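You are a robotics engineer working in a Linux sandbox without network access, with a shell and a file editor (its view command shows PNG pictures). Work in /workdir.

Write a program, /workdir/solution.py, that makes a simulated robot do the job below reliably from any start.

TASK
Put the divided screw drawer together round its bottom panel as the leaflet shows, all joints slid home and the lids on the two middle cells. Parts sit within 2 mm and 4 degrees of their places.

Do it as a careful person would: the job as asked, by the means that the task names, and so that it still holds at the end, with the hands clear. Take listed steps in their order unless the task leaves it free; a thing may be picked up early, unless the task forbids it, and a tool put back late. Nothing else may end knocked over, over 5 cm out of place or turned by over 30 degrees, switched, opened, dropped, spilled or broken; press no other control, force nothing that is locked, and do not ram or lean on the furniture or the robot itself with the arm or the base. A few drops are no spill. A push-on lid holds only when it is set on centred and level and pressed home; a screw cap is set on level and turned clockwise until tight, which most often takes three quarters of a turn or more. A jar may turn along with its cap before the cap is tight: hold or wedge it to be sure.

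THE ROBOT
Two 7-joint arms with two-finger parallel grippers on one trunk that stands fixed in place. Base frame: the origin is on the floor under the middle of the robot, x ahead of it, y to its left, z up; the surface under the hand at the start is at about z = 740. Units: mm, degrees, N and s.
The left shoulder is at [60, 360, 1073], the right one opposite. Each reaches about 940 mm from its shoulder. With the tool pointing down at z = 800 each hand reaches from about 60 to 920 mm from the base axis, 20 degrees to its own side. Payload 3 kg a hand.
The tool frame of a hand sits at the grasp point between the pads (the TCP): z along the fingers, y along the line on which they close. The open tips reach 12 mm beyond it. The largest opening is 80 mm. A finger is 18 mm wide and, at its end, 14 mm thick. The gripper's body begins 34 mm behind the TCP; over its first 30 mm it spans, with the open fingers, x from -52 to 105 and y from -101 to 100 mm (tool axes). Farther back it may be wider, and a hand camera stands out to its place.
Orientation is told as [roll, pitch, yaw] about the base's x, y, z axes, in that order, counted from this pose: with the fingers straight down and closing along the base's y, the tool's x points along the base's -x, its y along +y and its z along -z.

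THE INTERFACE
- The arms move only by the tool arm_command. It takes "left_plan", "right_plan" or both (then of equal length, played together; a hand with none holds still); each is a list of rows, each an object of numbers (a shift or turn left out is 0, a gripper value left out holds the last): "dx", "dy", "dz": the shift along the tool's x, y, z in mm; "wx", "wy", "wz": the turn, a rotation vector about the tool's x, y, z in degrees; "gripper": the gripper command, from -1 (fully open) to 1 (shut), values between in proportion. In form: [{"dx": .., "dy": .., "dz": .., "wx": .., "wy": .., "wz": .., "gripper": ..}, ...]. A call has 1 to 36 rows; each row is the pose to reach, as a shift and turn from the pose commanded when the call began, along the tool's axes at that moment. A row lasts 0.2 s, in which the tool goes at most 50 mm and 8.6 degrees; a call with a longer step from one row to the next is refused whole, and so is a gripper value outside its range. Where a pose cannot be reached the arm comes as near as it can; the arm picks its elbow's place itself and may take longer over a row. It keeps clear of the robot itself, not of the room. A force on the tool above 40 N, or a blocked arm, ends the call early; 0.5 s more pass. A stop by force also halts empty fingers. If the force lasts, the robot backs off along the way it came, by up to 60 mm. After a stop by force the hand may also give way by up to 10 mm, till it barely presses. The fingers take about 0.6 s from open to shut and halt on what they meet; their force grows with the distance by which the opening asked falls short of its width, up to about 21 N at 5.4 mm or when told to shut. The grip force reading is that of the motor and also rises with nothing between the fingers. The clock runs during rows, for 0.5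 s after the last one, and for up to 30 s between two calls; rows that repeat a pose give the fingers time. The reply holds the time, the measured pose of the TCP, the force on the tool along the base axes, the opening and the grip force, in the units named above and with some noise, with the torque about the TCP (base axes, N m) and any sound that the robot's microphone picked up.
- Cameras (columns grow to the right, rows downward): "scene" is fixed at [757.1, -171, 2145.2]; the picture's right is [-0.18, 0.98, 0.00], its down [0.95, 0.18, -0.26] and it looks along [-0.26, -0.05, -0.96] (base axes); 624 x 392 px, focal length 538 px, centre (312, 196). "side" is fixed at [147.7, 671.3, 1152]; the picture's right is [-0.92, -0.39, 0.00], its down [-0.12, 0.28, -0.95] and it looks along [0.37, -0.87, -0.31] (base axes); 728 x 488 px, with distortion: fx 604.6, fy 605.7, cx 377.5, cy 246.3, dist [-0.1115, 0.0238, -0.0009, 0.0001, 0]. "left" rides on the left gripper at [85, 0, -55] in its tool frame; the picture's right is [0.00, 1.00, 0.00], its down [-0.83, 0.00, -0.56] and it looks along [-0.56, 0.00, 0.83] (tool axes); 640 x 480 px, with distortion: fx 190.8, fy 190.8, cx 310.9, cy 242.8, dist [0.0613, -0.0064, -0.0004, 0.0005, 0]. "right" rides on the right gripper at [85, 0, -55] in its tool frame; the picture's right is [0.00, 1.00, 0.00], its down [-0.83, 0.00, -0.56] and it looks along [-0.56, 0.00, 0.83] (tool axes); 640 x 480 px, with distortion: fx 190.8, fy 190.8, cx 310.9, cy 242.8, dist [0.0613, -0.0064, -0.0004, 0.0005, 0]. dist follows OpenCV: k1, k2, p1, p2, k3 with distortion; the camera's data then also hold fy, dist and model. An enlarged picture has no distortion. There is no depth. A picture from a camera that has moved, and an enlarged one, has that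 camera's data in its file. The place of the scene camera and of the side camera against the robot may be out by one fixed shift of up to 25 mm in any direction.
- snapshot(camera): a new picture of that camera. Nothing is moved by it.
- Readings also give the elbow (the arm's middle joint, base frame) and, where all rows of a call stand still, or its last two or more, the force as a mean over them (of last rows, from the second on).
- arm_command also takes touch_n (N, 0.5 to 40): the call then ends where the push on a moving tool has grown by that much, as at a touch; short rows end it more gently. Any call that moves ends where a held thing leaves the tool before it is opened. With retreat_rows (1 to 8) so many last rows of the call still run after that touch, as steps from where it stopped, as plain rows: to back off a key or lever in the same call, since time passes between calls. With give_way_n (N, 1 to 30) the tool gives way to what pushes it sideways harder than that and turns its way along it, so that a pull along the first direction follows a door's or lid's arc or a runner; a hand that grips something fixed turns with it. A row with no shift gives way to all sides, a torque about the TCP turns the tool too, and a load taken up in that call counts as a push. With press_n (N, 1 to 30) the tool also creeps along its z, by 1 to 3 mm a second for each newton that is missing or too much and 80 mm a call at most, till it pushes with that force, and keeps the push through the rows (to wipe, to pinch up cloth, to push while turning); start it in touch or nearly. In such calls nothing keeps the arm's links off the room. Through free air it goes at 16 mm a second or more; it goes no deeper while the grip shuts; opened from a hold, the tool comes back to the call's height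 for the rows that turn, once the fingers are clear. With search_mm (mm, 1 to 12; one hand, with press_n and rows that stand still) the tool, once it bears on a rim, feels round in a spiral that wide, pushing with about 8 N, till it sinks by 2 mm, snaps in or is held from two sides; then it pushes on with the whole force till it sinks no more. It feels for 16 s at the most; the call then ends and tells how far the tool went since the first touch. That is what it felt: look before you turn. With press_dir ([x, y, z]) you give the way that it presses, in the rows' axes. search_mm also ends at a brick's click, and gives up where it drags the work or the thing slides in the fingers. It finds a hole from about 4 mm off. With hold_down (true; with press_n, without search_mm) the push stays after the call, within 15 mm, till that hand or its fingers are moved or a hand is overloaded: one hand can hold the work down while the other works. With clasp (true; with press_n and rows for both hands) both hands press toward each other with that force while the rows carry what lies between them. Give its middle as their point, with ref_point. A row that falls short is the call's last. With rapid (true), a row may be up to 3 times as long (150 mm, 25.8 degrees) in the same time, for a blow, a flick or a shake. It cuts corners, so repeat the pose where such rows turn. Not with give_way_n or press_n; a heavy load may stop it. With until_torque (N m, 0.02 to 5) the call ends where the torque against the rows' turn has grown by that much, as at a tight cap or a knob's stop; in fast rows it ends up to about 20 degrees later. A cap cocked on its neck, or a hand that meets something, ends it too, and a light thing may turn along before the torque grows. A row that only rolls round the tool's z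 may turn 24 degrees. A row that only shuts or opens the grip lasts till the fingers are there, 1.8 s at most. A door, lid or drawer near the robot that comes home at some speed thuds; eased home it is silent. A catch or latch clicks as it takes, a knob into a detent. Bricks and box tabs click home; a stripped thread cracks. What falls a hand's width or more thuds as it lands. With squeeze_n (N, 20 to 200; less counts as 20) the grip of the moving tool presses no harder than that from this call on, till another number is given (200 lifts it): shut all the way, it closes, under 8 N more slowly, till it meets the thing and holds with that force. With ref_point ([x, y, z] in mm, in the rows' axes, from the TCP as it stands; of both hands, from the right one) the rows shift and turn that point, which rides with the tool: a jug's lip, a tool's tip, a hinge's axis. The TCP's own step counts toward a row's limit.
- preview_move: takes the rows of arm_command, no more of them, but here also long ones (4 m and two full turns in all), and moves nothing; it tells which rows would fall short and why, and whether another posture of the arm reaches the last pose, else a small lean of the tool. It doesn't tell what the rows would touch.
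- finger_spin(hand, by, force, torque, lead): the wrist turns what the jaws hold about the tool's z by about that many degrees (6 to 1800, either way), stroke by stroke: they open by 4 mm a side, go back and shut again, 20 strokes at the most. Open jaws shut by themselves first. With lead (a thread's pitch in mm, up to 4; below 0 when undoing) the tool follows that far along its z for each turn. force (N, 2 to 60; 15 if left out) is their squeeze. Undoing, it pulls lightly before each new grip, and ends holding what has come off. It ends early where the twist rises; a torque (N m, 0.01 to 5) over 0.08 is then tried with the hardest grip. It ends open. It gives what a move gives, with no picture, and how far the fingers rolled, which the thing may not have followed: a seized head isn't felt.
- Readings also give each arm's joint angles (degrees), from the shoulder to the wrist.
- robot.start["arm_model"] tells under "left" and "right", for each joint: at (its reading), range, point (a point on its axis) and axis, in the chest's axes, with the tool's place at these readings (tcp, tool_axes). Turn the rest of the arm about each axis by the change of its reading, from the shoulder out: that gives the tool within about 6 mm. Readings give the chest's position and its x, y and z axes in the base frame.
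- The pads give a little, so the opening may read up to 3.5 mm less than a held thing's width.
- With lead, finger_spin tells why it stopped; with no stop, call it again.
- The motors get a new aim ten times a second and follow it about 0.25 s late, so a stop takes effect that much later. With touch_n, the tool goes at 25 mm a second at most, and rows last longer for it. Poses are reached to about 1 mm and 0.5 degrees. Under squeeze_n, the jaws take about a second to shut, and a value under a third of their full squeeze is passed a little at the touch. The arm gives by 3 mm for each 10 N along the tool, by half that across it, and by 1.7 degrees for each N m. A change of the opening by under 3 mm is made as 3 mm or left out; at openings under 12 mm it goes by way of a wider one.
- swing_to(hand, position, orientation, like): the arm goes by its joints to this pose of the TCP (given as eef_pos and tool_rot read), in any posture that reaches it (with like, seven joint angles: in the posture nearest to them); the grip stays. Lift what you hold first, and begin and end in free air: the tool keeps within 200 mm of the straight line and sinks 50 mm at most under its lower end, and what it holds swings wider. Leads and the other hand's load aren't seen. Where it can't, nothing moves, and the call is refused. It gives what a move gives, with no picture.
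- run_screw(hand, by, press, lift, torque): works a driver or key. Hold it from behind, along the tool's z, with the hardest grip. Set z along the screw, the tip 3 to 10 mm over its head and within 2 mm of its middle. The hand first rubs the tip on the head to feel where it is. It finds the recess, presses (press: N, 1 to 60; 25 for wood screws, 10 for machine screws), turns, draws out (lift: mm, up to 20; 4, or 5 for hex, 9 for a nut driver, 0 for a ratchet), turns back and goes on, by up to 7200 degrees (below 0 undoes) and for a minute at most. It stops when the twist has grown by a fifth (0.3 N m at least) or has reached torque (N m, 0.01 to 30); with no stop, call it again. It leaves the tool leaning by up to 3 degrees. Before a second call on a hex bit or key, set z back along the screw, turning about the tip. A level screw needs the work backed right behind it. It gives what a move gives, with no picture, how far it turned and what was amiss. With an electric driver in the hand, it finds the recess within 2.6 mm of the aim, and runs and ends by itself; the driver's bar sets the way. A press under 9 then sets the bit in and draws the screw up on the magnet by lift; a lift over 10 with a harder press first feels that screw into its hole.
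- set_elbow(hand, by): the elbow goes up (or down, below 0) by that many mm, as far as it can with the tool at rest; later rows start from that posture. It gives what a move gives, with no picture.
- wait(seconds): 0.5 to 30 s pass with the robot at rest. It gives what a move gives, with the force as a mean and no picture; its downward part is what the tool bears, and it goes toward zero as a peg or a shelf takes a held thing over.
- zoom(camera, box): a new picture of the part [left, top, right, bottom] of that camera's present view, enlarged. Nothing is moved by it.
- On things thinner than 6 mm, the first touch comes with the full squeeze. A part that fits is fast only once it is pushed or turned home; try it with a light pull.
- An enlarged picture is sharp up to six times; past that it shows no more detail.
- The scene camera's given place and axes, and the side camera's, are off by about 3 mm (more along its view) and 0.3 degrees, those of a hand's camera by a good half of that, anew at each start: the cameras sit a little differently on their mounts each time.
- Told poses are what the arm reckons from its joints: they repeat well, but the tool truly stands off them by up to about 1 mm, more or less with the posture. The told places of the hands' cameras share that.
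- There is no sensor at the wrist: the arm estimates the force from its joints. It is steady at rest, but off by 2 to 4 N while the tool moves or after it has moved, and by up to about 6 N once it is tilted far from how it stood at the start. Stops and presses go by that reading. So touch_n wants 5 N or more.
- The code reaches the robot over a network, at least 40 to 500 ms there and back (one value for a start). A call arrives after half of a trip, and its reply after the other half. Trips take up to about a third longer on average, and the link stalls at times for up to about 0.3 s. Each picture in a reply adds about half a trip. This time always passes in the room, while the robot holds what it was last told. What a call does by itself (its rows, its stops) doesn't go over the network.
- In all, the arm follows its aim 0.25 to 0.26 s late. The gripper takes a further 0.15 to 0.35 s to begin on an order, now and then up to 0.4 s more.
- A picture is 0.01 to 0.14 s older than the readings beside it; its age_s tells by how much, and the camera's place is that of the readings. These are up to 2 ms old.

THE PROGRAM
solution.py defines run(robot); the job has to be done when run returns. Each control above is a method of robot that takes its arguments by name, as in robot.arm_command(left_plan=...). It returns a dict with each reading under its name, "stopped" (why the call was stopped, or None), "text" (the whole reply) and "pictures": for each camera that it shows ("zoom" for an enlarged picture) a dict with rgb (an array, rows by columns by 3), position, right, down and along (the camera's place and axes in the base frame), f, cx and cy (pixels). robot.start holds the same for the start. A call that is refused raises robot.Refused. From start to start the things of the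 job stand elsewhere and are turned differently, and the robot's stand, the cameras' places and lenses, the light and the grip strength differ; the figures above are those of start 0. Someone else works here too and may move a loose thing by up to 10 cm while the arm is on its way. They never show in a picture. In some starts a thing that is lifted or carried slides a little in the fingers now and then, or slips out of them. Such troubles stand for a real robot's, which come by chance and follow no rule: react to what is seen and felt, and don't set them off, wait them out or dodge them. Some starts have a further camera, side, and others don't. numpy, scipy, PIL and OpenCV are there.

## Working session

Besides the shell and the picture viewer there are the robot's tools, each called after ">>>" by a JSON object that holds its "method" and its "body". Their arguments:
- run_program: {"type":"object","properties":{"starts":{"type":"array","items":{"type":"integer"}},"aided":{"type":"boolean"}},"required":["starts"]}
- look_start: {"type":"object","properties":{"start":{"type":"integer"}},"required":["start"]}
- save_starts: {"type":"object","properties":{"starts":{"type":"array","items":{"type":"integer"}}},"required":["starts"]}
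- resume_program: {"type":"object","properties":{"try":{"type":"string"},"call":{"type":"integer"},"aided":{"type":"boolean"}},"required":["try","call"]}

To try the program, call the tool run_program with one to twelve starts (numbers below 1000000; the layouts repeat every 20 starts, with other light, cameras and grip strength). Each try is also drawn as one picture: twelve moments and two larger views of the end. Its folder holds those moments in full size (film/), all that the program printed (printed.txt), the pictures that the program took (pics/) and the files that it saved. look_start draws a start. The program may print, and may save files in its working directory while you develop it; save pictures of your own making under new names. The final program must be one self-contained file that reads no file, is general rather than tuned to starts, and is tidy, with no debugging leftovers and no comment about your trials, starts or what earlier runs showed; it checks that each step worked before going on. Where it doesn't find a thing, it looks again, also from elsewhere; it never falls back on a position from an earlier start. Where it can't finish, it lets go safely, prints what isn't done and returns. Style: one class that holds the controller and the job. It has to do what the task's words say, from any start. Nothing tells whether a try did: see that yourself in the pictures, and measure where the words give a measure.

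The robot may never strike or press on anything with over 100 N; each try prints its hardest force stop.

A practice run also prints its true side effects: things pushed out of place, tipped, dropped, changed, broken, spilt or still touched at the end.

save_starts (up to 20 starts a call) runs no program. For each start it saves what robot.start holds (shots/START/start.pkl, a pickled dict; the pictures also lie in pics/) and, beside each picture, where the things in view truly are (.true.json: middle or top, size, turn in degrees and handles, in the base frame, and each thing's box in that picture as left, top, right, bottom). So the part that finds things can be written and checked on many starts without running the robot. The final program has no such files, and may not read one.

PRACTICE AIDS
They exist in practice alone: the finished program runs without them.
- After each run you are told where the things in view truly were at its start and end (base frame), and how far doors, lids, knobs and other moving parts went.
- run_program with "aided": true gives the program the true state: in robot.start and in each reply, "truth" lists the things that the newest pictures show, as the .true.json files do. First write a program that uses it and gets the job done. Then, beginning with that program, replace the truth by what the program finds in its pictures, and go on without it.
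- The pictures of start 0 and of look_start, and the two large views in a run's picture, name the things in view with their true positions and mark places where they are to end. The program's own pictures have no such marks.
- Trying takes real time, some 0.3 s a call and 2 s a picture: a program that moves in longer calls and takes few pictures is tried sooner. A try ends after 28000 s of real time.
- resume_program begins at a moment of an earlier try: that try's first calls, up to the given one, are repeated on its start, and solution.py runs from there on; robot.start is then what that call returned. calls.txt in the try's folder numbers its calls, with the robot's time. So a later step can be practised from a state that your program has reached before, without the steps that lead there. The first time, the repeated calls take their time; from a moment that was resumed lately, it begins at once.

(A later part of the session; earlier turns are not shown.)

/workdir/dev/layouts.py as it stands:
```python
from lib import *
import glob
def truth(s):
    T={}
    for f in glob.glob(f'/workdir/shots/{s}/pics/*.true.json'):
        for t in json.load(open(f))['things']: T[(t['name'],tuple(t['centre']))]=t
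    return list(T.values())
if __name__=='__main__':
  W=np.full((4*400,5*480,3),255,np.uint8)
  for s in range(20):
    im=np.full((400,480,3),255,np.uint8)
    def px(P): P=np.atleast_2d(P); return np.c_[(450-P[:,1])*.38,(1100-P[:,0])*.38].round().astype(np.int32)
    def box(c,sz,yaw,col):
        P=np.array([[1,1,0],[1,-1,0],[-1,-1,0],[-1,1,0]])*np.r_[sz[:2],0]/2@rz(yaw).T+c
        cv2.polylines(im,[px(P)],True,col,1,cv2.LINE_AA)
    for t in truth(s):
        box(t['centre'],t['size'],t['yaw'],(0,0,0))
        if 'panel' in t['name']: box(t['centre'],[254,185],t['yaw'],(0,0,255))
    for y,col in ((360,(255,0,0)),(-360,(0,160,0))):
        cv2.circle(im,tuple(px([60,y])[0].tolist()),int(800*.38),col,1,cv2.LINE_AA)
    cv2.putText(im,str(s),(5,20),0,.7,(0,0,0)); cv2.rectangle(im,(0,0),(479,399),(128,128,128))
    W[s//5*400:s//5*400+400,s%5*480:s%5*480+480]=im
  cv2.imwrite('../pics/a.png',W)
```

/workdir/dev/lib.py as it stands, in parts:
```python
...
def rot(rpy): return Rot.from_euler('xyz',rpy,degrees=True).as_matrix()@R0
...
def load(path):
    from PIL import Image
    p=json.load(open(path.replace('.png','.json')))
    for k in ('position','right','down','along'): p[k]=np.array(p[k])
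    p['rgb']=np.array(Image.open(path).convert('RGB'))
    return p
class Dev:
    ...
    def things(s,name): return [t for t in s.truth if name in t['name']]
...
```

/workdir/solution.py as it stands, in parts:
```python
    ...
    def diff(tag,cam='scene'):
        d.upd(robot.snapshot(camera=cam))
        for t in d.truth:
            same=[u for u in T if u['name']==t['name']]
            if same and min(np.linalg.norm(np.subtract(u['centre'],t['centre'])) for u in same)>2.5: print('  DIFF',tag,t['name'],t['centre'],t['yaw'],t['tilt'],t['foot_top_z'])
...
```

View /workdir/pics/m3.png

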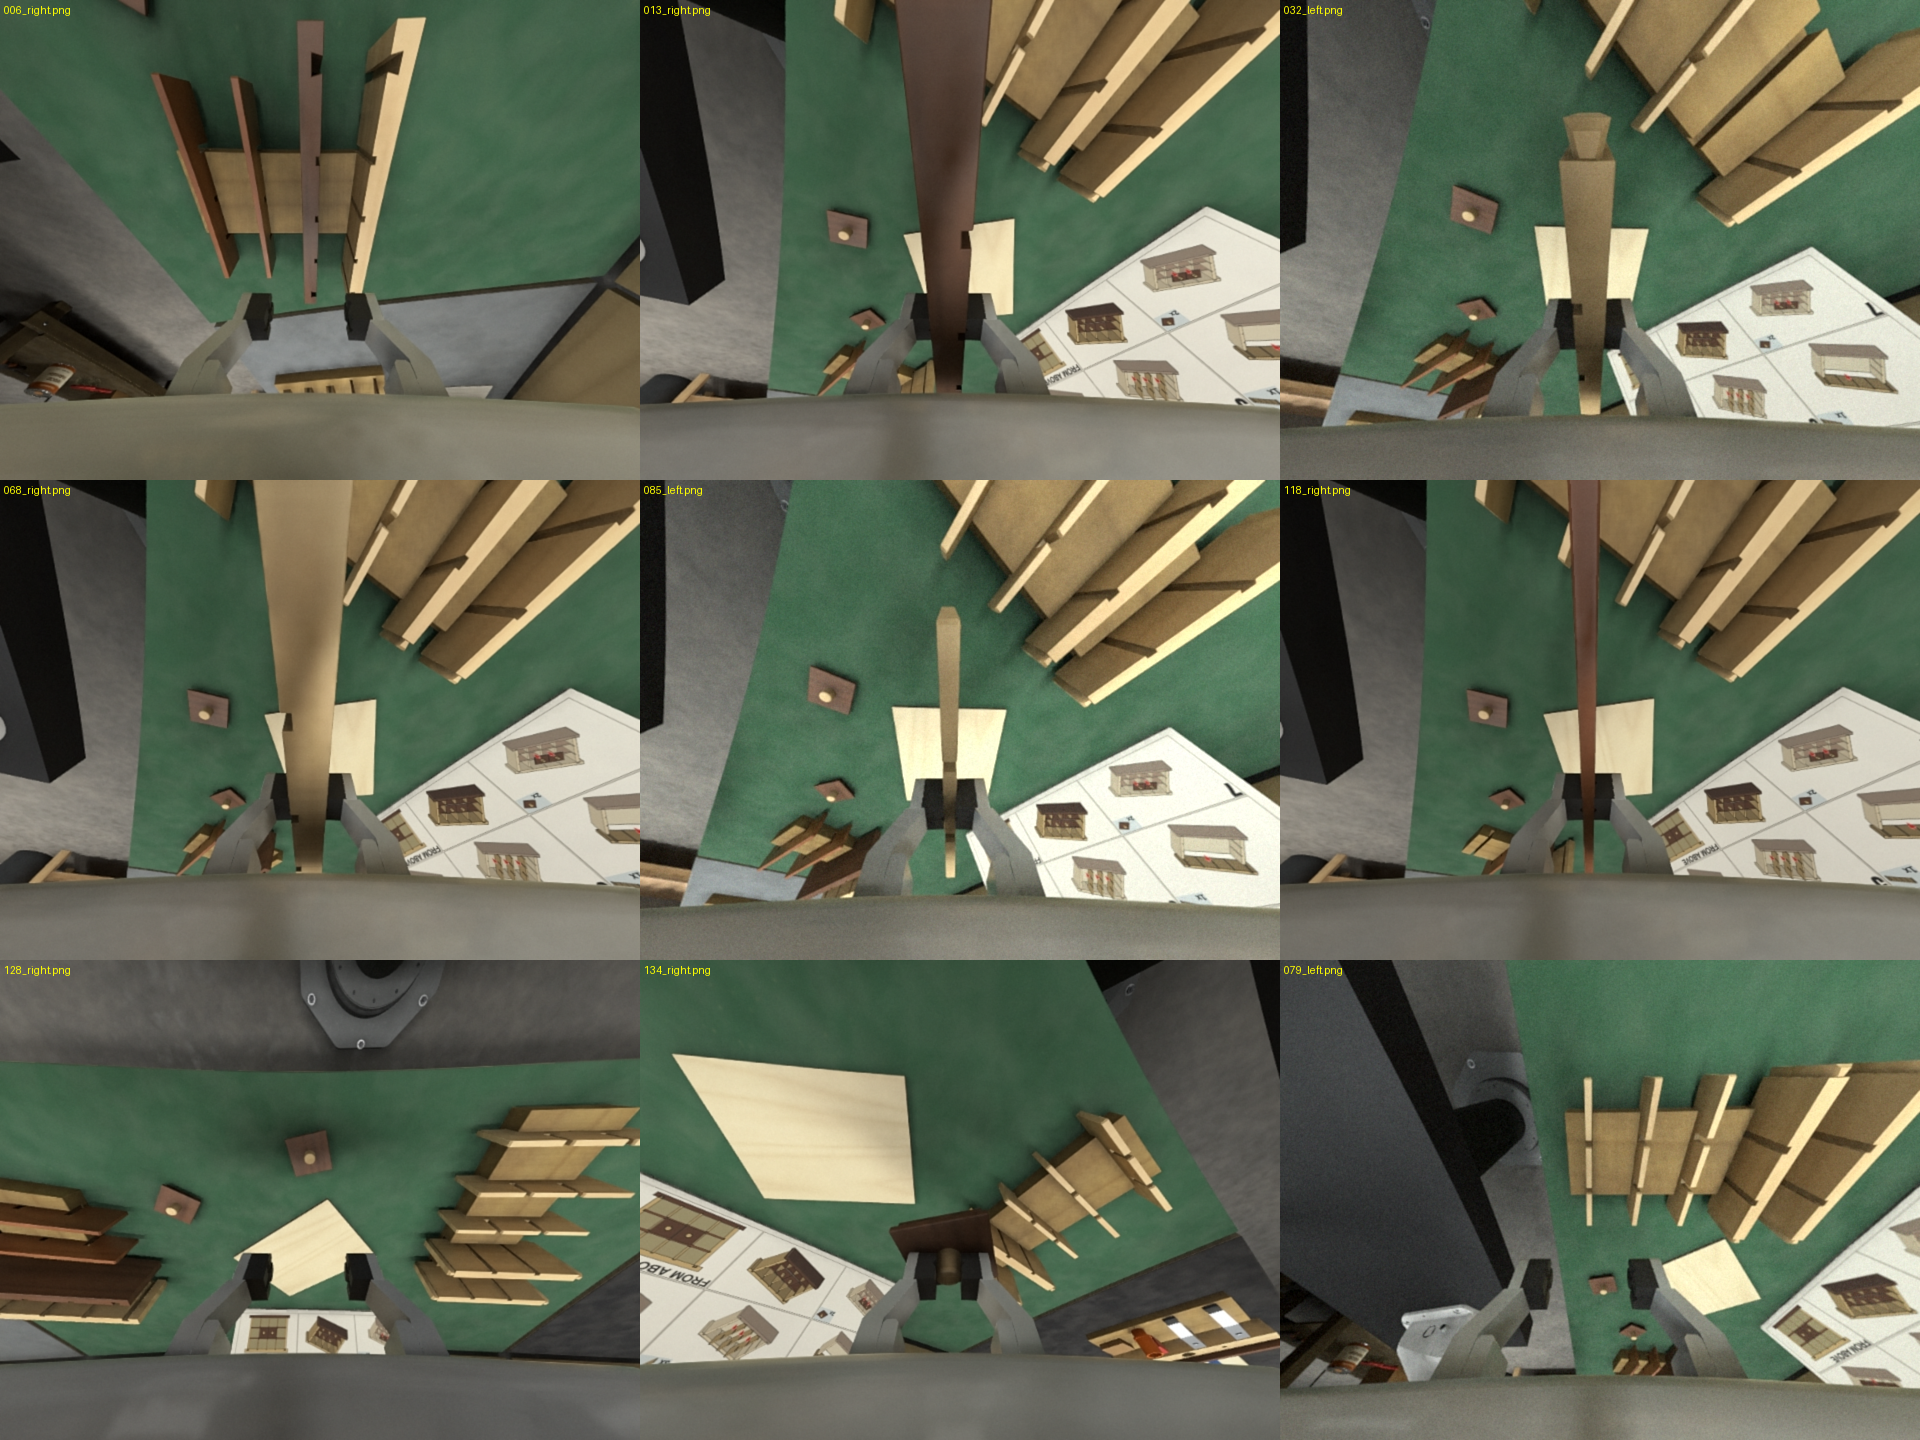

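```bash
cd /workdir && python3 - <<'E'
import pickle,numpy as np,sys
sys.path.insert(0,'dev')
from lib import *
s=pickle.load(open('shots/0/start.pkl','rb'))
print(s.keys())
for h in ('left','right'):
    m=s['arm_model'][h]
    for k,v in m.items():
        if k=='joints':
            for j in v: print(j)
        else: print(k,v)
for i in range(20):
    s=pickle.load(open(f'shots/{i}/start.pkl','rb'))
    out=[]
    for h in ('left','right'):
        p=s['pictures'][h]; R=rot(s[h+'_tool_rot']); t=np.array(s[h+'_eef_pos'])
        out.append((t.round().astype(int).tolist(),s[h+'_tool_rot'],(R.T@(np.array(p['position'])-t)).round(1).tolist(),(R.T@np.array(p['along'])).round(3).tolist()))
    print(i,s['chest position'],out[0][:2],out[1],s['pictures']['right']['f'])
E
```

```text
dict_keys(['stopped', 'text', 'clock', 'left_eef_pos', 'left_tool_rot', 'left_contact_force', 'left_ft_torque', 'left_finger_gap', 'left_grasp_force', 'left_joint angles', 'left_elbow', 'right_eef_pos', 'right_tool_rot', 'right_contact_force', 'right_ft_torque', 'right_finger_gap', 'right_grasp_force', 'right_joint angles', 'right_elbow', 'chest position', 'chest axes', 'pictures', 'arm_model'])
at [11.46, -8.68, 5.1, 136.95, 0.95, 51.71, 15.85]
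range [[-164.0, 164.0], [-99.0, 99.0], [-164.0, 164.0], [6.0, 174.0], [-164.0, 164.0], [-33.0, 179.0], [-209.0, 119.0]]
point [[60.0, 360.0, 0.0], [60.0, 360.0, 0.0], [13.3, 369.5, 312.4], [91.4, 346.1, 324.8], [430.0, 248.2, 151.5], [430.0, 248.2, 151.5], [514.7, 224.2, 44.5]]
axis [[0.0, 0.0, -1.0], [0.1987, 0.9801, 0.0], [0.1478, -0.03, -0.9886], [0.2841, 0.9587, 0.0134], [-0.7547, 0.215, 0.6198], [0.2742, 0.9617, 0.0004], [0.0002, -0.0005, 1.0]]
slides [False, False, False, False, False, False, False]
tcp [514.6, 224.2, -55.5]
tool_axes [[-1.0, 0.0011, 0.0002], [0.0011, 1.0, 0.0005], [-0.0002, 0.0005, -1.0]]
at [5.69, 3.39, 4.01, 125.39, -0.33, 51.21, 9.89]
range [[-164.0, 164.0], [-99.0, 99.0], [-164.0, 164.0], [6.0, 174.0], [-164.0, 164.0], [-33.0, 179.0], [-209.0, 119.0]]
point [[60.0, -360.0, 0.0], [60.0, -360.0, 0.0], [78.6, -358.2, 315.4], [159.8, -344.3, 310.6], [505.7, -284.5, 134.4], [505.7, -284.5, 134.4], [592.4, -269.4, 27.5]]
axis [[0.0, 0.0, 1.0], [-0.0991, 0.9951, 0.0], [0.0588, 0.0059, 0.9983], [-0.1683, 0.9857, 0.0041], [0.7681, 0.1338, -0.6262], [-0.1718, 0.9851, -0.0003], [0.0004, -0.0002, -1.0]]
slides [False, False, False, False, False, False, False]
tcp [592.4, -269.4, -72.5]
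tool_axes [[-1.0, -0.0001, -0.0004], [-0.0001, 1.0, -0.0002], [0.0004, -0.0002, -1.0]]
0 [0.0, -0.1, 1073.0] ([515, 224, 1018], [0.0, 0.0, -0.1]) ([592, -269, 1001], [0.0, 0.0, 0.0], [85.0, -1.2, -55.9], [-0.563, -0.002, 0.826]) 190.8
1 [0.0, -0.0, 1073.0] ([632, 289, 1029], [0.0, 0.0, 0.0]) ([532, -324, 1022], [0.0, 0.0, 0.0], [83.7, 0.3, -56.4], [-0.561, -0.001, 0.828]) 190.8
2 [-0.0, 0.0, 1072.9] ([598, 141, 976], [0.0, 0.0, 0.2]) ([614, -259, 1008], [0.0, 0.0, 0.1], [86.1, -0.9, -56.4], [-0.562, 0.001, 0.827]) 190.8
3 [0.2, 0.0, 1072.9] ([553, 241, 1006], [0.0, 0.1, 0.1]) ([544, -244, 1021], [0.0, 0.0, 0.0], [84.0, 0.7, -56.3], [-0.563, -0.0, 0.826]) 190.8
4 [0.1, -0.0, 1072.9] ([528, 176, 1052], [0.0, 0.0, 0.1]) ([608, -301, 1071], [0.0, 0.1, 0.0], [84.7, -1.3, -56.6], [-0.564, -0.0, 0.826]) 190.8
5 [-0.1, -0.0, 1073.1] ([504, 213, 1052], [0.0, 0.1, -0.1]) ([576, -271, 1016], [0.0, 0.0, 0.0], [86.3, -0.3, -56.5], [-0.561, 0.001, 0.828]) 190.8
6 [0.1, 0.1, 1072.9] ([458, 491, 978], [0.0, 0.0, 0.0]) ([648, 0, 1007], [0.0, 0.0, 0.0], [83.9, 0.1, -56.3], [-0.562, 0.002, 0.827]) 190.8
7 [-0.1, 0.0, 1073.1] ([513, 355, 1053], [0.0, 0.0, 0.2]) ([624, -122, 1054], [0.1, 0.1, -0.2], [86.7, -0.3, -55.7], [-0.564, -0.001, 0.826]) 190.8
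8 [0.1, -0.0, 1073.0] ([635, 265, 988], [0.0, 0.0, 0.0]) ([541, -210, 1078], [0.0, 0.0, -0.2], [84.7, 1.0, -56.4], [-0.561, 0.001, 0.828]) 190.8
9 [-0.0, -0.2, 1072.9] ([614, 260, 976], [0.0, 0.0, 0.0]) ([621, -165, 1014], [0.0, 0.0, 0.1], [86.2, -0.3, -56.2], [-0.562, 0.0, 0.827]) 190.8
10 [-0.2, 0.1, 1072.8] ([577, 298, 990], [0.0, 0.0, 0.1]) ([639, -193, 1065], [-0.1, -0.2, 0.0], [86.6, 1.0, -56.8], [-0.563, 0.0, 0.827]) 190.8
11 [0.0, -0.0, 1072.9] ([496, 348, 1024], [0.0, 0.0, 0.0]) ([482, -59, 1041], [0.0, 0.0, 0.0], [85.3, 1.2, -56.6], [-0.564, 0.001, 0.826]) 190.8
12 [0.1, 0.1, 1073.0] ([555, 249, 1031], [0.0, 0.0, 0.1]) ([513, -206, 1027], [0.0, 0.1, 0.0], [84.0, -0.6, -56.6], [-0.563, -0.0, 0.827]) 190.8
13 [0.1, 0.0, 1073.1] ([549, 233, 1003], [0.0, 0.0, 0.1]) ([564, -280, 1037], [0.0, 0.0, 0.1], [84.8, 1.7, -56.7], [-0.564, -0.001, 0.826]) 190.8
14 [-0.0, -0.1, 1073.2] ([480, 187, 1076], [0.0, 0.0, 0.1]) ([466, -247, 1004], [0.0, 0.0, 0.1], [84.8, 1.6, -56.5], [-0.562, 0.0, 0.828]) 190.8
15 [0.1, 0.1, 1073.0] ([489, 183, 1035], [0.1, 0.1, 0.0]) ([523, -271, 982], [0.0, 0.0, 0.1], [84.6, -1.8, -56.7], [-0.563, 0.0, 0.826]) 190.8
16 [0.1, -0.2, 1073.0] ([645, 209, 1053], [0.0, 0.0, 0.0]) ([567, -268, 1005], [0.0, 0.0, 0.0], [86.2, 1.0, -56.2], [-0.562, -0.001, 0.827]) 190.8
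17 [0.1, 0.0, 1073.2] ([516, 184, 1048], [0.0, 0.0, 0.1]) ([525, -267, 977], [0.0, 0.0, 0.1], [85.6, -1.3, -56.3], [-0.563, -0.001, 0.827]) 190.8
18 [-0.1, 0.1, 1073.1] ([590, 304, 1015], [0.0, 0.0, 0.0]) ([496, -243, 1014], [0.0, 0.0, 0.1], [85.7, -1.4, -56.1], [-0.563, 0.0, 0.827]) 190.8
19 [-0.0, -0.0, 1073.0] ([495, 356, 994], [0.0, 0.0, 0.0]) ([597, -140, 1004], [0.0, 0.1, 0.1], [83.3, 0.2, -56.4], [-0.563, 0.001, 0.826]) 190.8
```

```bash
mkdir -p /workdir/dev/src && cd /workdir/dev/src && cat > a_geometry.py <<'E'
"""Puts the divided screw drawer together round its bottom panel.

All lengths are in mm and all angles in degrees. A pose is a 4 x 4 matrix. A board's own frame lies in its
middle: x along it, y through it towards the inside of the drawer, z up.
"""
from itertools import product
from types import SimpleNamespace as Record

import cv2
import numpy as np
from scipy.spatial.transform import Rotation

TABLE = 740.0
SHOULDER = {"left": np.array([60.0, 360.0]), "right": np.array([60.0, -360.0])}
OTHER = {"left": "right", "right": "left"}


# ---------------------------------------------------------------- poses

def pose(x=0.0, y=0.0, z=0.0, yaw=0.0, pitch=0.0, roll=0.0):
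    T = np.eye(4)
    T[:3, :3] = Rotation.from_euler("xyz", [roll, pitch, yaw], degrees=True).as_matrix()
    T[:3, 3] = x, y, z
    return T


DOWN = pose(pitch=180)


def to_pose(step):
    """The pose of a shift and a rotation vector."""
    T = pose(*step[:3])
    T[:3, :3] = Rotation.from_rotvec(np.array(step[3:], float), degrees=True).as_matrix()
    return T


def to_step(T):
    return np.r_[T[:3, 3], Rotation.from_matrix(T[:3, :3]).as_rotvec(degrees=True)]


def inv(T):
    return np.linalg.inv(T)


def apply(T, points):
    return np.asarray(points, float) @ T[:3, :3].T + T[:3, 3]


def unit(v):
    return v / (np.linalg.norm(v, axis=-1, keepdims=True) + 1e-12)


def wrap(angle, period=360.0):
    return (angle + period / 2) % period - period / 2


def yaw_of(T):
    return np.degrees(np.arctan2(T[1, 0], T[0, 0]))


def tilt_of(T):
    return np.degrees(np.arccos(np.clip(T[2, 2], -1, 1)))


def levelled(T, z=None):
    return pose(T[0, 3], T[1, 3], T[2, 3] if z is None else z, yaw_of(T))


def raised(T, by):
    return pose(z=by) @ T


# ---------------------------------------------------------------- the parts' shapes

BEVEL = 0.15


def prism_edges(outline, axis, low, high):
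    """Convex edges of a counter-clockwise outline drawn out along an axis: both ends and both faces' normals."""
    def lift(q, h):
        return np.insert(np.asarray(q, float), axis, h)

    ring = np.array(outline, float)
    way = unit(np.roll(ring, -1, 0) - ring)
    out = np.c_[way[:, 1], -way[:, 0]]
    edges = []
    for i, q in enumerate(ring):
        nxt = ring[(i + 1) % len(ring)]
        for h, sign in ((low, -1), (high, 1)):
            edges.append((lift(q, h), lift(nxt, h), lift((0, 0), sign), lift(out[i], 0)))
        if way[i - 1] @ out[i] > 0.7:
            edges.append((lift(q, low), lift(q, high), lift(out[i - 1], 0), lift(out[i], 0)))
    return edges


def notched(half_x, half_y, notches=()):
    """A rectangle with notches (middle, mouth, floor, depth) in its +y side."""
    ring = [(-half_x, -half_y), (half_x, -half_y), (half_x, half_y)]
    for x, mouth, floor, depth in sorted(notches, reverse=True):
        ring += [(x + mouth / 2, half_y), (x + floor / 2, half_y - depth),
                 (x - floor / 2, half_y - depth), (x - mouth / 2, half_y)]
    return ring + [(-half_x, half_y)]


def make_shape(size, edges, solids=None):
    """Points a millimetre apart on the edges, with their directions and faces, and boxes that hide things."""
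    rows = []
    for a, b, n1, n2 in edges:
        length = np.linalg.norm(b - a)
        for s in np.linspace(0.8, length - 0.8, max(2, int(length))):
            rows.append((a + (b - a) * s / length - BEVEL * (n1 + n2), (b - a) / length, n1, n2))
    points, along, n1, n2 = np.array(rows).transpose(1, 0, 2)
    half = np.array(size, float) / 2
    corners = np.array(list(product((-1, 1), repeat=3))) * half
    solids = [np.array(s, float) for s in solids or [(-half, half)]]
    return Record(half=half, corners=corners, points=points, along=along, n1=n1, n2=n2, solids=solids)


def make_shapes():
    def dados(*xs):
        return [(x, 6.8, 6.8, 3.4) for x in xs]

    def block(x, y, z):
        return make_shape((x, y, z), prism_edges(notched(x / 2, y / 2), 2, -z / 2, z / 2))

    sockets = [(x, 7.7, 10.7, 7.3) for x in (-109, 109)]
    wall = make_shape((254, 16, 72), prism_edges(notched(127, 8, dados(-53, 0, 53) + sockets), 2, -36, 36))
    tongue = np.array([(76, -3.25), (83, -4.7), (83, 4.7), (76, 3.25)])
    side = make_shape((166, 12, 72), prism_edges(notched(76, 6, dados(-26.5, 26.5)), 2, -36, 36)
                      + prism_edges(tongue, 2, -27, 33) + prism_edges(-tongue, 2, -27, 33),
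                      [((-76, -6, -36), (76, 6, 36)), ((-83, -3.3, -27), (83, 3.3, 33))])
    slots = [[(x, 7.6, 6.8, 23) for x in xs] for xs in ((-26.5, 26.5), (-53, 0, 53))]
    short = make_shape((159, 6, 46), prism_edges(notched(79.2, 23, slots[0]), 1, -3, 3))
    long = make_shape((212, 6, 46), prism_edges(-np.array(notched(105.7, 23, slots[1])), 1, -3, 3))
    lid = make_shape((52, 52, 25), prism_edges(notched(26, 26), 2, -5.5, -1.5)
                     + prism_edges(notched(23, 23), 2, -12.5, -5.5),
                     [((-26, -26, -5.5), (26, 26, -1.5)), ((-23, -23, -12.5), (23, 23, -5)),
                      ((-7, -7, -2), (7, 7, 13))])
    return {"front": wall, "back": wall, "side": side, "short": short, "long": long, "lid": lid,
            "panel": block(215, 162, 6), "stand4": block(100, 224, 24), "stand5": block(100, 282, 24)}


SHAPES = make_shapes()

# What the stands hold: kind, place across the stand, turn.
RACKS = {"stand4": [("long", -87, 0), ("long", -29, 0), ("front", 29, 0), ("back", 87, 180)],
         "stand5": [("short", -116, 0), ("short", -58, 0), ("short", 0, 0), ("side", 58, 180), ("side", 116, 180)]}
SLOT_FLOOR = 8.0


def thing(kind, T):
    return Record(kind=kind, shape=SHAPES[kind], T=T)


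def rack(kind):
    """A stand at the origin with its boards."""
    return [thing(kind, pose(z=TABLE + 12))] + [
        thing(k, pose(0, y, TABLE + SLOT_FLOOR + SHAPES[k].half[2], turn)) for k, y, turn in RACKS[kind]]


def solids_of(things):
    return [(t.T, s) for t in things for s in t.shape.solids]


def hand_outline(tool, gap):
    """Boxes that cover what a hand's camera sees of its own hand."""
    g = gap / 2
    boxes = [((-55, -110, -100), (26, 110, -31))]
    for lo, hi in (((-11, g - 0.5, -13), (11, g + 16, 14)), ((-12, g + 3, -24), (12, g + 30, 2)),
                   ((-14, g + 6, -40), (14, g + 42, -12))):
        boxes += [(lo, hi), ((lo[0], -hi[1], lo[2]), (hi[0], -lo[1], hi[2]))]
    return [(tool, np.array(b, float)) for b in boxes]
E
cat > b_vision.py <<'E'


# ---------------------------------------------------------------- pictures

def make_view(picture, hand, tool, gap):
    told = np.eye(4)
    told[:3, :3] = Rotation.from_matrix(np.array([picture[k] for k in ("right", "down", "along")]).T).as_matrix()
    told[:3, 3] = picture["position"]
    image = cv2.GaussianBlur(np.asarray(picture["rgb"], np.float32), (0, 0), 0.8)
    return Record(image=image, told=told, camera=told, hand=hand, tool=tool, gap=gap, f=picture["f"],
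                  centre=np.array([picture["cx"], picture["cy"]]) - 0.5, dist=picture.get("dist"))


def project(view, points):
    """Pixel places of points; those behind the camera land far outside the picture."""
    q = apply(inv(view.camera), points)
    x = np.clip(q[..., :2] / np.maximum(q[..., 2:], 1e-3), -2.5, 2.5)
    if view.dist is not None:
        r2 = np.minimum((x * x).sum(-1, keepdims=True), 5.0)
        x = x * (1 + view.dist[0] * r2 + view.dist[1] * r2 * r2)
    return np.where(q[..., 2:] > 1, x * view.f + view.centre, -1e4)


def hidden(eye, points, solids):
    """Which points lie behind one of the boxes."""
    out = np.zeros(len(points), bool)
    for T, (lo, hi) in solids:
        back = inv(T)
        start = apply(back, eye)
        ray = apply(back, points) - start + 1e-9
        a, b = (lo + 0.4 - start) / ray, (hi - 0.4 - start) / ray
        enter, leave = np.minimum(a, b).max(1), np.maximum(a, b).min(1)
        out |= (enter < leave) & (enter < 1) & (leave > 0)
    return out


def in_sight(view, points, solids=(), border=3):
    uv = project(view, points)
    seen = ((uv > border) & (uv < np.array(view.image.shape[1::-1]) - 1 - border)).all(1)
    seen[seen] = ~hidden(view.camera[:3, 3], points[seen], list(solids) + hand_outline(view.tool, view.gap))
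    return seen


def sample(view, uv):
    uv = uv.astype(np.float32)
    return cv2.remap(view.image, uv[..., 0], uv[..., 1], cv2.INTER_CUBIC, borderMode=cv2.BORDER_REPLICATE)


def is_mat(rgb):
    """From 0 to 1: how much a colour is the green of the mat."""
    return np.clip((np.log((rgb[..., 1] + 4) / (np.maximum(rgb[..., 0], 0) + 4)) - 0.12) / 0.14, 0, 1)


# ---------------------------------------------------------------- fitting shapes to the edges in pictures

def trace(views, things, others, reach, top_only):
    """Looks across the things' visible edges, `reach` mm to both sides, for steps in colour."""
    solids = solids_of(list(things) + list(others))
    slots = np.arange(-20, 21)
    found = []
    for (number, view), t in product(enumerate(views), things):
        eye, R = view.camera[:3, 3], t.T[:3, :3]
        points, along = apply(t.T, t.shape.points), t.shape.along @ R.T
        n1, n2, ray = t.shape.n1 @ R.T, t.shape.n2 @ R.T, unit(eye - points)
        f1, f2 = (n1 * ray).sum(1), (n2 * ray).sum(1)
        top = ((n1[:, 2] > 0.6) & (f1 > 0)) | ((n2[:, 2] > 0.6) & (f2 > 0))
        keep = top if top_only else top | (np.maximum(f1, f2) > 0.15)
        across = unit(np.cross(along, ray))
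        for side in (-1.0, 1.0):
            keep[keep] = in_sight(view, (points + side * across + 3 * ray)[keep], solids, 5)
        keep[keep] = in_sight(view, points[keep], solids, 5)
        if not keep.any():
            continue
        points, along, across = points[keep], along[keep], across[keep]
        uv = project(view, points)
        way, slide = project(view, points + across) - uv, project(view, points + along) - uv
        pixel = 1 / np.linalg.norm(way, axis=1)
        step = np.maximum(pixel, reach / 19)
        line = uv[:, None] + (way * step[:, None])[:, None] * slots[:, None]
        profile = sum(sample(view, line + k * unit(slide)[:, None]) for k in (-1.2, 0, 1.2)) / 3
        slope = np.sqrt((np.diff(profile, axis=1) ** 2).mean(2))
        a, b, c = slope[:, :-2], slope[:, 1:-1], slope[:, 2:]
        peak = (b > a) & (b >= c)
        offset = (slots[1:-2] + 0.5 + np.where(peak, (a - c) / (2 * (a - 2 * b + c) - 1e-6), 0)) * step[:, None]
        excess = np.maximum(b - 1.2 - 0.12 * b.max(1, keepdims=True), 0)
        weight = np.where(top[keep], 1.0, 0.25) * np.minimum(np.linalg.norm(slide, axis=1), 1)
        found.append((points, across, pixel, step, offset, peak * excess / (excess + 4), weight,
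                      np.full(len(points), number)))
    if not found:
        return None
    names = "points", "across", "pixel", "step", "offset", "strength", "weight", "view"
    return Record(**{name: np.concatenate(column) for name, column in zip(names, zip(*found))})


def leverage(edges, frame):
    """How far each edge point moves across its edge for a small step of the frame."""
    across = edges.across @ frame[:3, :3]
    return np.c_[across, np.radians(np.cross(apply(inv(frame), edges.points), across))]


def best_shift(edges, J, window):
    """Tries all steps within the window and gives the one that puts the most edges on steps in colour."""
    grain = np.median(edges.step)
    axes = [np.linspace(-w, w, 2 * int(min(12, np.ceil(w * np.abs(j).max() / grain))) + 1) for w, j in zip(window, J.T)]
    steps = np.array(list(product(*axes)))
    blurred = cv2.GaussianBlur(edges.strength, (7, 1), 1.1)
    rare = np.abs(J) / (np.abs(J).mean(0) + 1e-6)
    weight = edges.weight * np.clip(rare[:, np.array(window) > 0].max(1), 1, 3)
    pick = np.arange(0, len(J), len(J) // 1500 + 1)
    slot = np.rint(steps @ (J[pick] / edges.step[pick, None]).T + 18.5).astype(int)
    return steps[np.argmax(blurred[pick, np.clip(slot, 0, 37)] @ weight[pick])]


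def settle(edges, J, sigma, step, done, gates):
    """Robust least squares for the step; `done` is the way already gone from the prior, whose spread is sigma."""
    prior = 1 / np.maximum(np.array(sigma, float), 1e-5) ** 2
    noise = 15 * (0.1 ** 2 + (0.25 * edges.pixel) ** 2)
    for gate in gates:
        width = gate * np.hypot(0.7 * edges.step, 0.15)
        pull = edges.strength * np.exp(-0.5 * ((edges.offset - (J @ step)[:, None]) / width[:, None]) ** 2)
        total = pull.sum(1)
        trust = total / (total + 0.08)
        weight = edges.weight * trust / noise
        info = (J.T * weight) @ J + np.diag(prior)
        step = np.linalg.solve(info, (J.T * weight) @ ((pull * edges.offset).sum(1) / (total + 1e-9)) - prior * done)
    return Record(step=step, support=np.average(trust, weights=edges.weight + 1e-9), seen=edges.weight.sum(),
                  spread=np.sqrt(np.diag(np.linalg.inv(info))))


def fit(views, things, others=(), sigma=(20, 20, 0, 0, 0, 10), window=(0,) * 6, frame=None, top_only=True):
    """The rigid motion of the things, searched within the window along the frame's axes, that fits the pictures.

    The result holds the motion (in the base frame), the share of the edges that the pictures support and how
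    much edge was in sight. The things themselves are left where they are.
    """
    frame = things[0].T if frame is None else frame
    done, result = np.zeros(6), None
    size = max(np.linalg.norm(apply(inv(frame) @ t.T, t.shape.corners), axis=1).max() for t in things)
    for first in (True, False, False):
        here = frame @ to_pose(done)
        moved = [thing(t.kind, here @ inv(frame) @ t.T) for t in things]
        search = first and any(window)
        reach = np.linalg.norm(window[:3]) + np.radians(max(window[3:])) * size if search else 2.0
        edges = trace(views, moved, others, reach, top_only and not search)
        if edges is None or len(edges.points) < 12:
            return Record(motion=np.eye(4), step=np.zeros(6), support=0.0, seen=0.0, spread=np.full(6, 99.0))
        J = leverage(edges, here)
        start = best_shift(edges, J, window) if search else np.zeros(6)
        result = settle(edges, J, sigma, start, done, (2.5, 2, 1.5, 1.2, 1, 1) if first else (1.5, 1.2, 1, 1))
        done = to_step(to_pose(done) @ to_pose(result.step))
    result.step, result.motion = done, frame @ to_pose(done) @ inv(frame)
    return result


def fit_mount(views, panel, others):
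    """The error of a hand camera's told pose, and the panel's pose, from pictures of the panel."""
    done = np.zeros(12)
    sigma = (10, 10, 0, 0, 0, 5) + (2.5,) * 3 + (0.3,) * 3
    for reach, gates in ((8, (8, 6, 4, 3, 2)), (3, (3, 2, 1.5, 1)), (2, (1.5, 1, 1))):
        for view in views:
            view.camera = view.told @ to_pose(done[6:])
        here = panel.T @ to_pose(done[:6])
        edges = trace(views, [thing("panel", here)], others, reach, True)
        if edges is None:
            return None
        J = np.c_[leverage(edges, here), np.zeros((len(edges.points), 6))]
        for number, view in enumerate(views):
            J[edges.view == number, 6:] = -leverage(edges, view.camera)[edges.view == number]
        result = settle(edges, J, sigma, np.zeros(12), done, gates)
        done += result.step
    result.mount, result.T = to_pose(done[6:]), panel.T @ to_pose(done[:6])
    return result


# ---------------------------------------------------------------- searching the table

CELL = 2.0
MAP_ORIGIN = np.array([60.0, -1000.0])
MAP_SHAPE = (520, 860)


def plan_view(views, z):
    """The pictures laid flat at height z: where mat shows, what is seen at all, and the direction of edges."""
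    grid = np.dstack([*(MAP_ORIGIN[:, None, None] + CELL * np.indices(MAP_SHAPE)), np.full(MAP_SHAPE, z)])
    mat, count, field = (np.zeros(MAP_SHAPE, kind) for kind in (np.float32, np.float32, np.complex64))
    for view in views:
        coarse = grid[::4, ::4]
        seen = in_sight(view, coarse.reshape(-1, 3)).reshape(coarse.shape[:2])
        seen &= unit(view.camera[:3, 3] - coarse)[..., 2] > 0.45
        seen = cv2.erode(seen.astype(np.uint8), np.ones((3, 3))).repeat(4, 0).repeat(4, 1)
        flat = sample(view, project(view, grid))
        slope = (cv2.Sobel(flat, -1, 0, 1) + 1j * cv2.Sobel(flat, -1, 1, 0)) / 8
        turn = (slope ** 2).mean(2)
        field += seen * turn / (np.abs(turn) + 25)
        mat = np.maximum(mat, seen * is_mat(flat))
        count += seen
    field /= np.maximum(count, 1)
    field = np.dstack([cv2.GaussianBlur(f, (0, 0), 1.1) for f in (field.real.copy(), field.imag.copy())])
    return Record(mat=mat, seen=count > 0, field=field)


def map_cells(points):
    cells = np.rint((np.asarray(points)[..., :2] - MAP_ORIGIN) / CELL).astype(int)
    return tuple(np.moveaxis(np.clip(cells, 0, np.array(MAP_SHAPE) - 1), -1, 0))


def top_face(t, count):
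    """Points round the thing's upper face, and their outward directions."""
    lo, hi = t.shape.solids[0]
    up = np.argmax(np.abs(t.T[2, :3]))
    points, normals = [], []
    for axis, end in product((k for k in range(3) if k != up), (0, 1)):
        run = 3 - up - axis
        n = int(np.clip((hi[run] - lo[run]) / 20, 1, count))
        for s in (np.arange(n) + 0.5) / n:
            q = np.zeros(3)
            q[[up, axis, run]] = (hi if t.T[2, up] > 0 else lo)[up], (lo, hi)[end][axis], lo[run] + s * (hi - lo)[run]
            points.append(q)
            normals.append(np.eye(3)[axis] * (2 * end - 1))
    return apply(t.T, points), np.array(normals) @ t.T[:3, :3].T


def scan(plans, things, allowed, yaws, count, on_mat=True):
    """The likeliest places on the table for a group of things given at the origin; plans(z) is a plan view."""
    points, normals = (np.concatenate(c) for c in zip(*(top_face(t, 5) for t in things)))
    ring = points + 9 * normals
    ring = ring[~hidden_from_above(ring, things)]
    rows, columns = np.nonzero(allowed[80:-80, 80:-80])
    if not len(rows):
        return []
    lo, hi = np.array([rows.min(), columns.min()]) + 80, np.array([rows.max(), columns.max()]) + 81

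    def cut(layer, point):
        i, j = np.clip(np.rint(point[:2] / CELL).astype(int), -80, 80)
        return layer[lo[0] + i:hi[0] + i:2, lo[1] + j:hi[1] + j:2]

    scores = []
    for yaw in yaws:
        turn, score = pose(yaw=yaw), 0
        for p, n in zip(apply(turn, points), apply(turn, normals)):
            plan = plans(round(p[2]))
            field = cut(plan.field, p)
            score = score + (1.5 * (field[..., 0] * (n[0] ** 2 - n[1] ** 2) + field[..., 1] * (2 * n[0] * n[1]))
                             - cut(plan.mat, p - 3 * n)) / len(points)
        for p in apply(turn, ring) if on_mat else ():
            score += cut(plans(round(points[:, 2].min())).mat, p) / len(ring)
        scores.append(np.where(cut(allowed, np.zeros(2)), score, -9))
    scores, found = np.array(scores), []
    for _ in range(count):
        k, i, j = np.unravel_index(np.argmax(scores), scores.shape)
        found.append((scores[k, i, j], pose(*(MAP_ORIGIN + CELL * (lo + 2 * np.array([i, j]))), 0, yaws[k])))
        scores[np.abs(wrap(np.array(yaws) - yaws[k])) < 20, max(i - 4, 0):i + 5, max(j - 4, 0):j + 5] = -9
    return found


def hidden_from_above(points, things, margin=4.0):
    out = np.zeros(len(points), bool)
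    for t in things:
        local = apply(inv(t.T), np.c_[points[:, :2], np.full(len(points), t.T[2, 3])])
        out |= (np.abs(local) < t.shape.half + margin).all(1)
    return out
E
cd /workdir/dev && cat > build.sh <<'E'
#!/bin/bash
cat /workdir/dev/src/*.py > /workdir/dev/job.py
E
chmod +x build.sh && ./build.sh && cat > dbg.py <<'E'
import numpy as np, cv2, pickle, json, sys
sys.path.insert(0,'/workdir/dev')
import job as J
from job import *
KIND={'drawer bottom panel':'panel','walnut drawer front':'front','drawer back':'back','dovetailed drawer side':'side','short divider':'short','long divider':'long','walnut cell lid':'lid','four-slot stand':'stand4','five-slot stand':'stand5'}
def truth_things(tr):
    return [thing(KIND[t['name']],pose(*t['centre'],t['yaw'])) for t in tr if t['name'] in KIND]
def tool_of(r,h):
    a=r[h+'_tool_rot']; return pose(*r[h+'_eef_pos'],a[2],a[1],a[0])@DOWN
def start_views(s):
    st=pickle.load(open(f'/workdir/shots/{s}/start.pkl','rb'))
    return [make_view(st['pictures'][h],h,tool_of(st,h),80) for h in ('left','right')]
def overlay(view,things,others=(),k=2,top_only=True,gamma=.7,crop=None):
    im=(255*(np.clip(view.image,0,255)/255)**gamma).astype(np.uint8)
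    im=cv2.resize(im,None,fx=k,fy=k,interpolation=cv2.INTER_CUBIC)[...,::-1].copy()
    e=trace([view],things,others,2,top_only) if things else None
    if e is not None:
        w=np.hypot(.7*e.step,.15); t=(e.strength*np.exp(-.5*(e.offset/w[:,None])**2)).sum(1)
        for (u,v),g in zip((project(view,e.points)+.5)*k,t):
            cv2.circle(im,(int(u*16-8),int(v*16-8)),8,(255,255,0) if g>.08 else (0,0,255),-1,cv2.LINE_AA,4)
    return im
def sheet(ims,cols,out,w=None):
    if w: ims=[cv2.resize(i,(w,w*i.shape[0]//i.shape[1]),interpolation=cv2.INTER_AREA) for i in ims]
    H=max(i.shape[0] for i in ims); W=max(i.shape[1] for i in ims)
    S=np.zeros((H*((len(ims)+cols-1)//cols),W*cols,3),np.uint8)
    for n,i in enumerate(ims): S[n//cols*H:n//cols*H+i.shape[0],n%cols*W:n%cols*W+i.shape[1]]=i if i.ndim==3 else i[...,None]
    cv2.imwrite(out,S)
def fmt(T): return '(%.2f %.2f %.2f | y%.2f p%.2f r%.2f)'%(*T[:3,3],*Rotation.from_matrix(T[:3,:3]).as_euler('xyz',degrees=True)[::-1])
np.set_printoptions(precision=2,suppress=True,linewidth=200)
E
cat > t1.py <<'E'
from dbg import *
from layouts import truth
import time,functools
for s in map(int,sys.argv[1:]):
    V=start_views(s); TT=truth_things(truth(s))
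    plans=functools.lru_cache(None)(lambda z: plan_view(V,z))
    t0=time.time(); m=plans(746); 
    allowed=np.zeros(MAP_SHAPE,bool); allowed[80:400,100:720]=True
    for kind,group,yaws,n in (('panel',[thing('panel',pose(z=743))],np.arange(0,180,3),3),('stand4',rack('stand4'),np.arange(0,360,3),3),('stand5',rack('stand5'),np.arange(0,360,3),3),('lid',[thing('lid',pose(z=752.5))],np.arange(0,90,9),4)):
        t0=time.time()
        out=[]
        for sc,T in scan(plans,group,allowed,yaws,n):
            G=[thing(t.kind,T@t.T) for t in group]
            r=fit(V,G,window=(5,5,0,0,0,6 if kind=='lid' else 2.5)); F=r.motion@G[0].T
            tr=min((t for t in TT if t.kind==kind),key=lambda t:np.linalg.norm(t.T[:2,3]-F[:2,3]))
            out.append('sc%.2f sup%.2f n%d d%.1f a%.1f'%(sc,r.support,r.seen,np.linalg.norm(tr.T[:2,3]-F[:2,3]),wrap(yaw_of(F)-yaw_of(tr.T),{'panel':180,'lid':90}.get(kind,360))))
        print(s,kind,' | '.join(out),'%.1fs'%(time.time()-t0))
E
python3 t1.py 0 1 2 3
```

```text
0 panel sc1.85 sup0.83 n880 d4.0 a-0.3 | sc1.04 sup0.40 n1094 d36.3 a89.5 | sc1.02 sup0.44 n1005 d41.7 a89.8 2.6s
0 stand4 sc1.04 sup0.46 n2399 d561.7 a34.8 | sc0.96 sup0.32 n2345 d561.5 a-144.8 | sc0.93 sup0.38 n2534 d536.9 a34.9 13.4s
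0 stand5 sc0.97 sup0.78 n1687 d2.7 a-0.1 | sc0.81 sup0.46 n1786 d2.8 a179.9 | sc0.78 sup0.52 n1736 d10.2 a0.1 13.8s
0 lid sc1.05 sup0.35 n278 d277.0 a12.8 | sc1.03 sup0.51 n168 d259.4 a40.0 | sc1.00 sup0.37 n269 d273.9 a12.5 | sc0.99 sup0.35 n278 d277.0 a12.7 1.0s
1 panel sc2.26 sup0.88 n598 d3.6 a0.2 | sc1.16 sup0.52 n534 d276.1 a-39.4 | sc1.05 sup0.39 n547 d36.6 a-89.8 2.1s
1 stand4 sc1.23 sup0.86 n1942 d2.8 a-0.2 | sc0.97 sup0.67 n1968 d25.1 a-0.2 | sc0.96 sup0.38 n2108 d671.0 a-168.7 13.2s
1 stand5 sc0.83 sup0.30 n1674 d675.4 a168.6 | sc0.78 sup0.24 n1711 d652.4 a168.4 | sc0.77 sup0.24 n1702 d620.3 a169.0 13.7s
1 lid sc2.07 sup0.89 n167 d3.2 a-0.0 | sc1.28 sup0.90 n134 d3.4 a-0.5 | sc1.16 sup0.41 n133 d270.2 a-18.0 | sc1.10 sup0.51 n156 d113.1 a24.1 1.0s
2 panel sc1.50 sup0.75 n678 d1.6 a-0.0 | sc0.99 sup0.52 n507 d399.6 a-22.4 | sc0.97 sup0.44 n731 d35.8 a-89.7 2.2s
2 stand4 sc0.93 sup0.34 n2866 d598.1 a-16.3 | sc0.89 sup0.43 n2769 d622.6 a-16.3 | sc0.84 sup0.28 n2751 d622.5 a164.2 13.8s
2 stand5 sc0.93 sup0.69 n2048 d1.2 a0.6 | sc0.70 sup0.35 n2098 d5.5 a-179.2 | sc0.69 sup0.49 n2603 d56.6 a0.7 12.8s
2 lid sc1.82 sup0.72 n303 d0.6 a0.6 | sc1.10 sup0.47 n166 d197.5 a2.9 | sc1.07 sup0.46 n292 d91.0 a3.6 | sc1.04 sup0.46 n195 d313.1 a-29.7 1.0s
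3 panel sc2.03 sup0.90 n605 d0.9 a-0.2 | sc1.07 sup0.90 n605 d0.9 a-0.2 | sc1.06 sup0.46 n686 d37.3 a89.8 2.2s
3 stand4 sc0.95 sup0.79 n1086 d3.2 a-0.6 | sc0.89 sup0.45 n2995 d638.9 a-9.6 | sc0.79 sup0.39 n3055 d612.6 a-9.9 12.5s
3 stand5 sc1.06 sup0.76 n2465 d2.4 a-0.5 | sc0.78 sup0.58 n2462 d7.5 a-0.7 | sc0.78 sup0.54 n2465 d22.3 a-0.9 11.0s
3 lid sc1.98 sup0.88 n101 d2.4 a-0.4 | sc1.96 sup0.77 n262 d0.8 a0.3 | sc1.71 sup0.77 n262 d0.8 a0.1 | sc1.12 sup0.77 n262 d0.8 a0.3 0.7s
```

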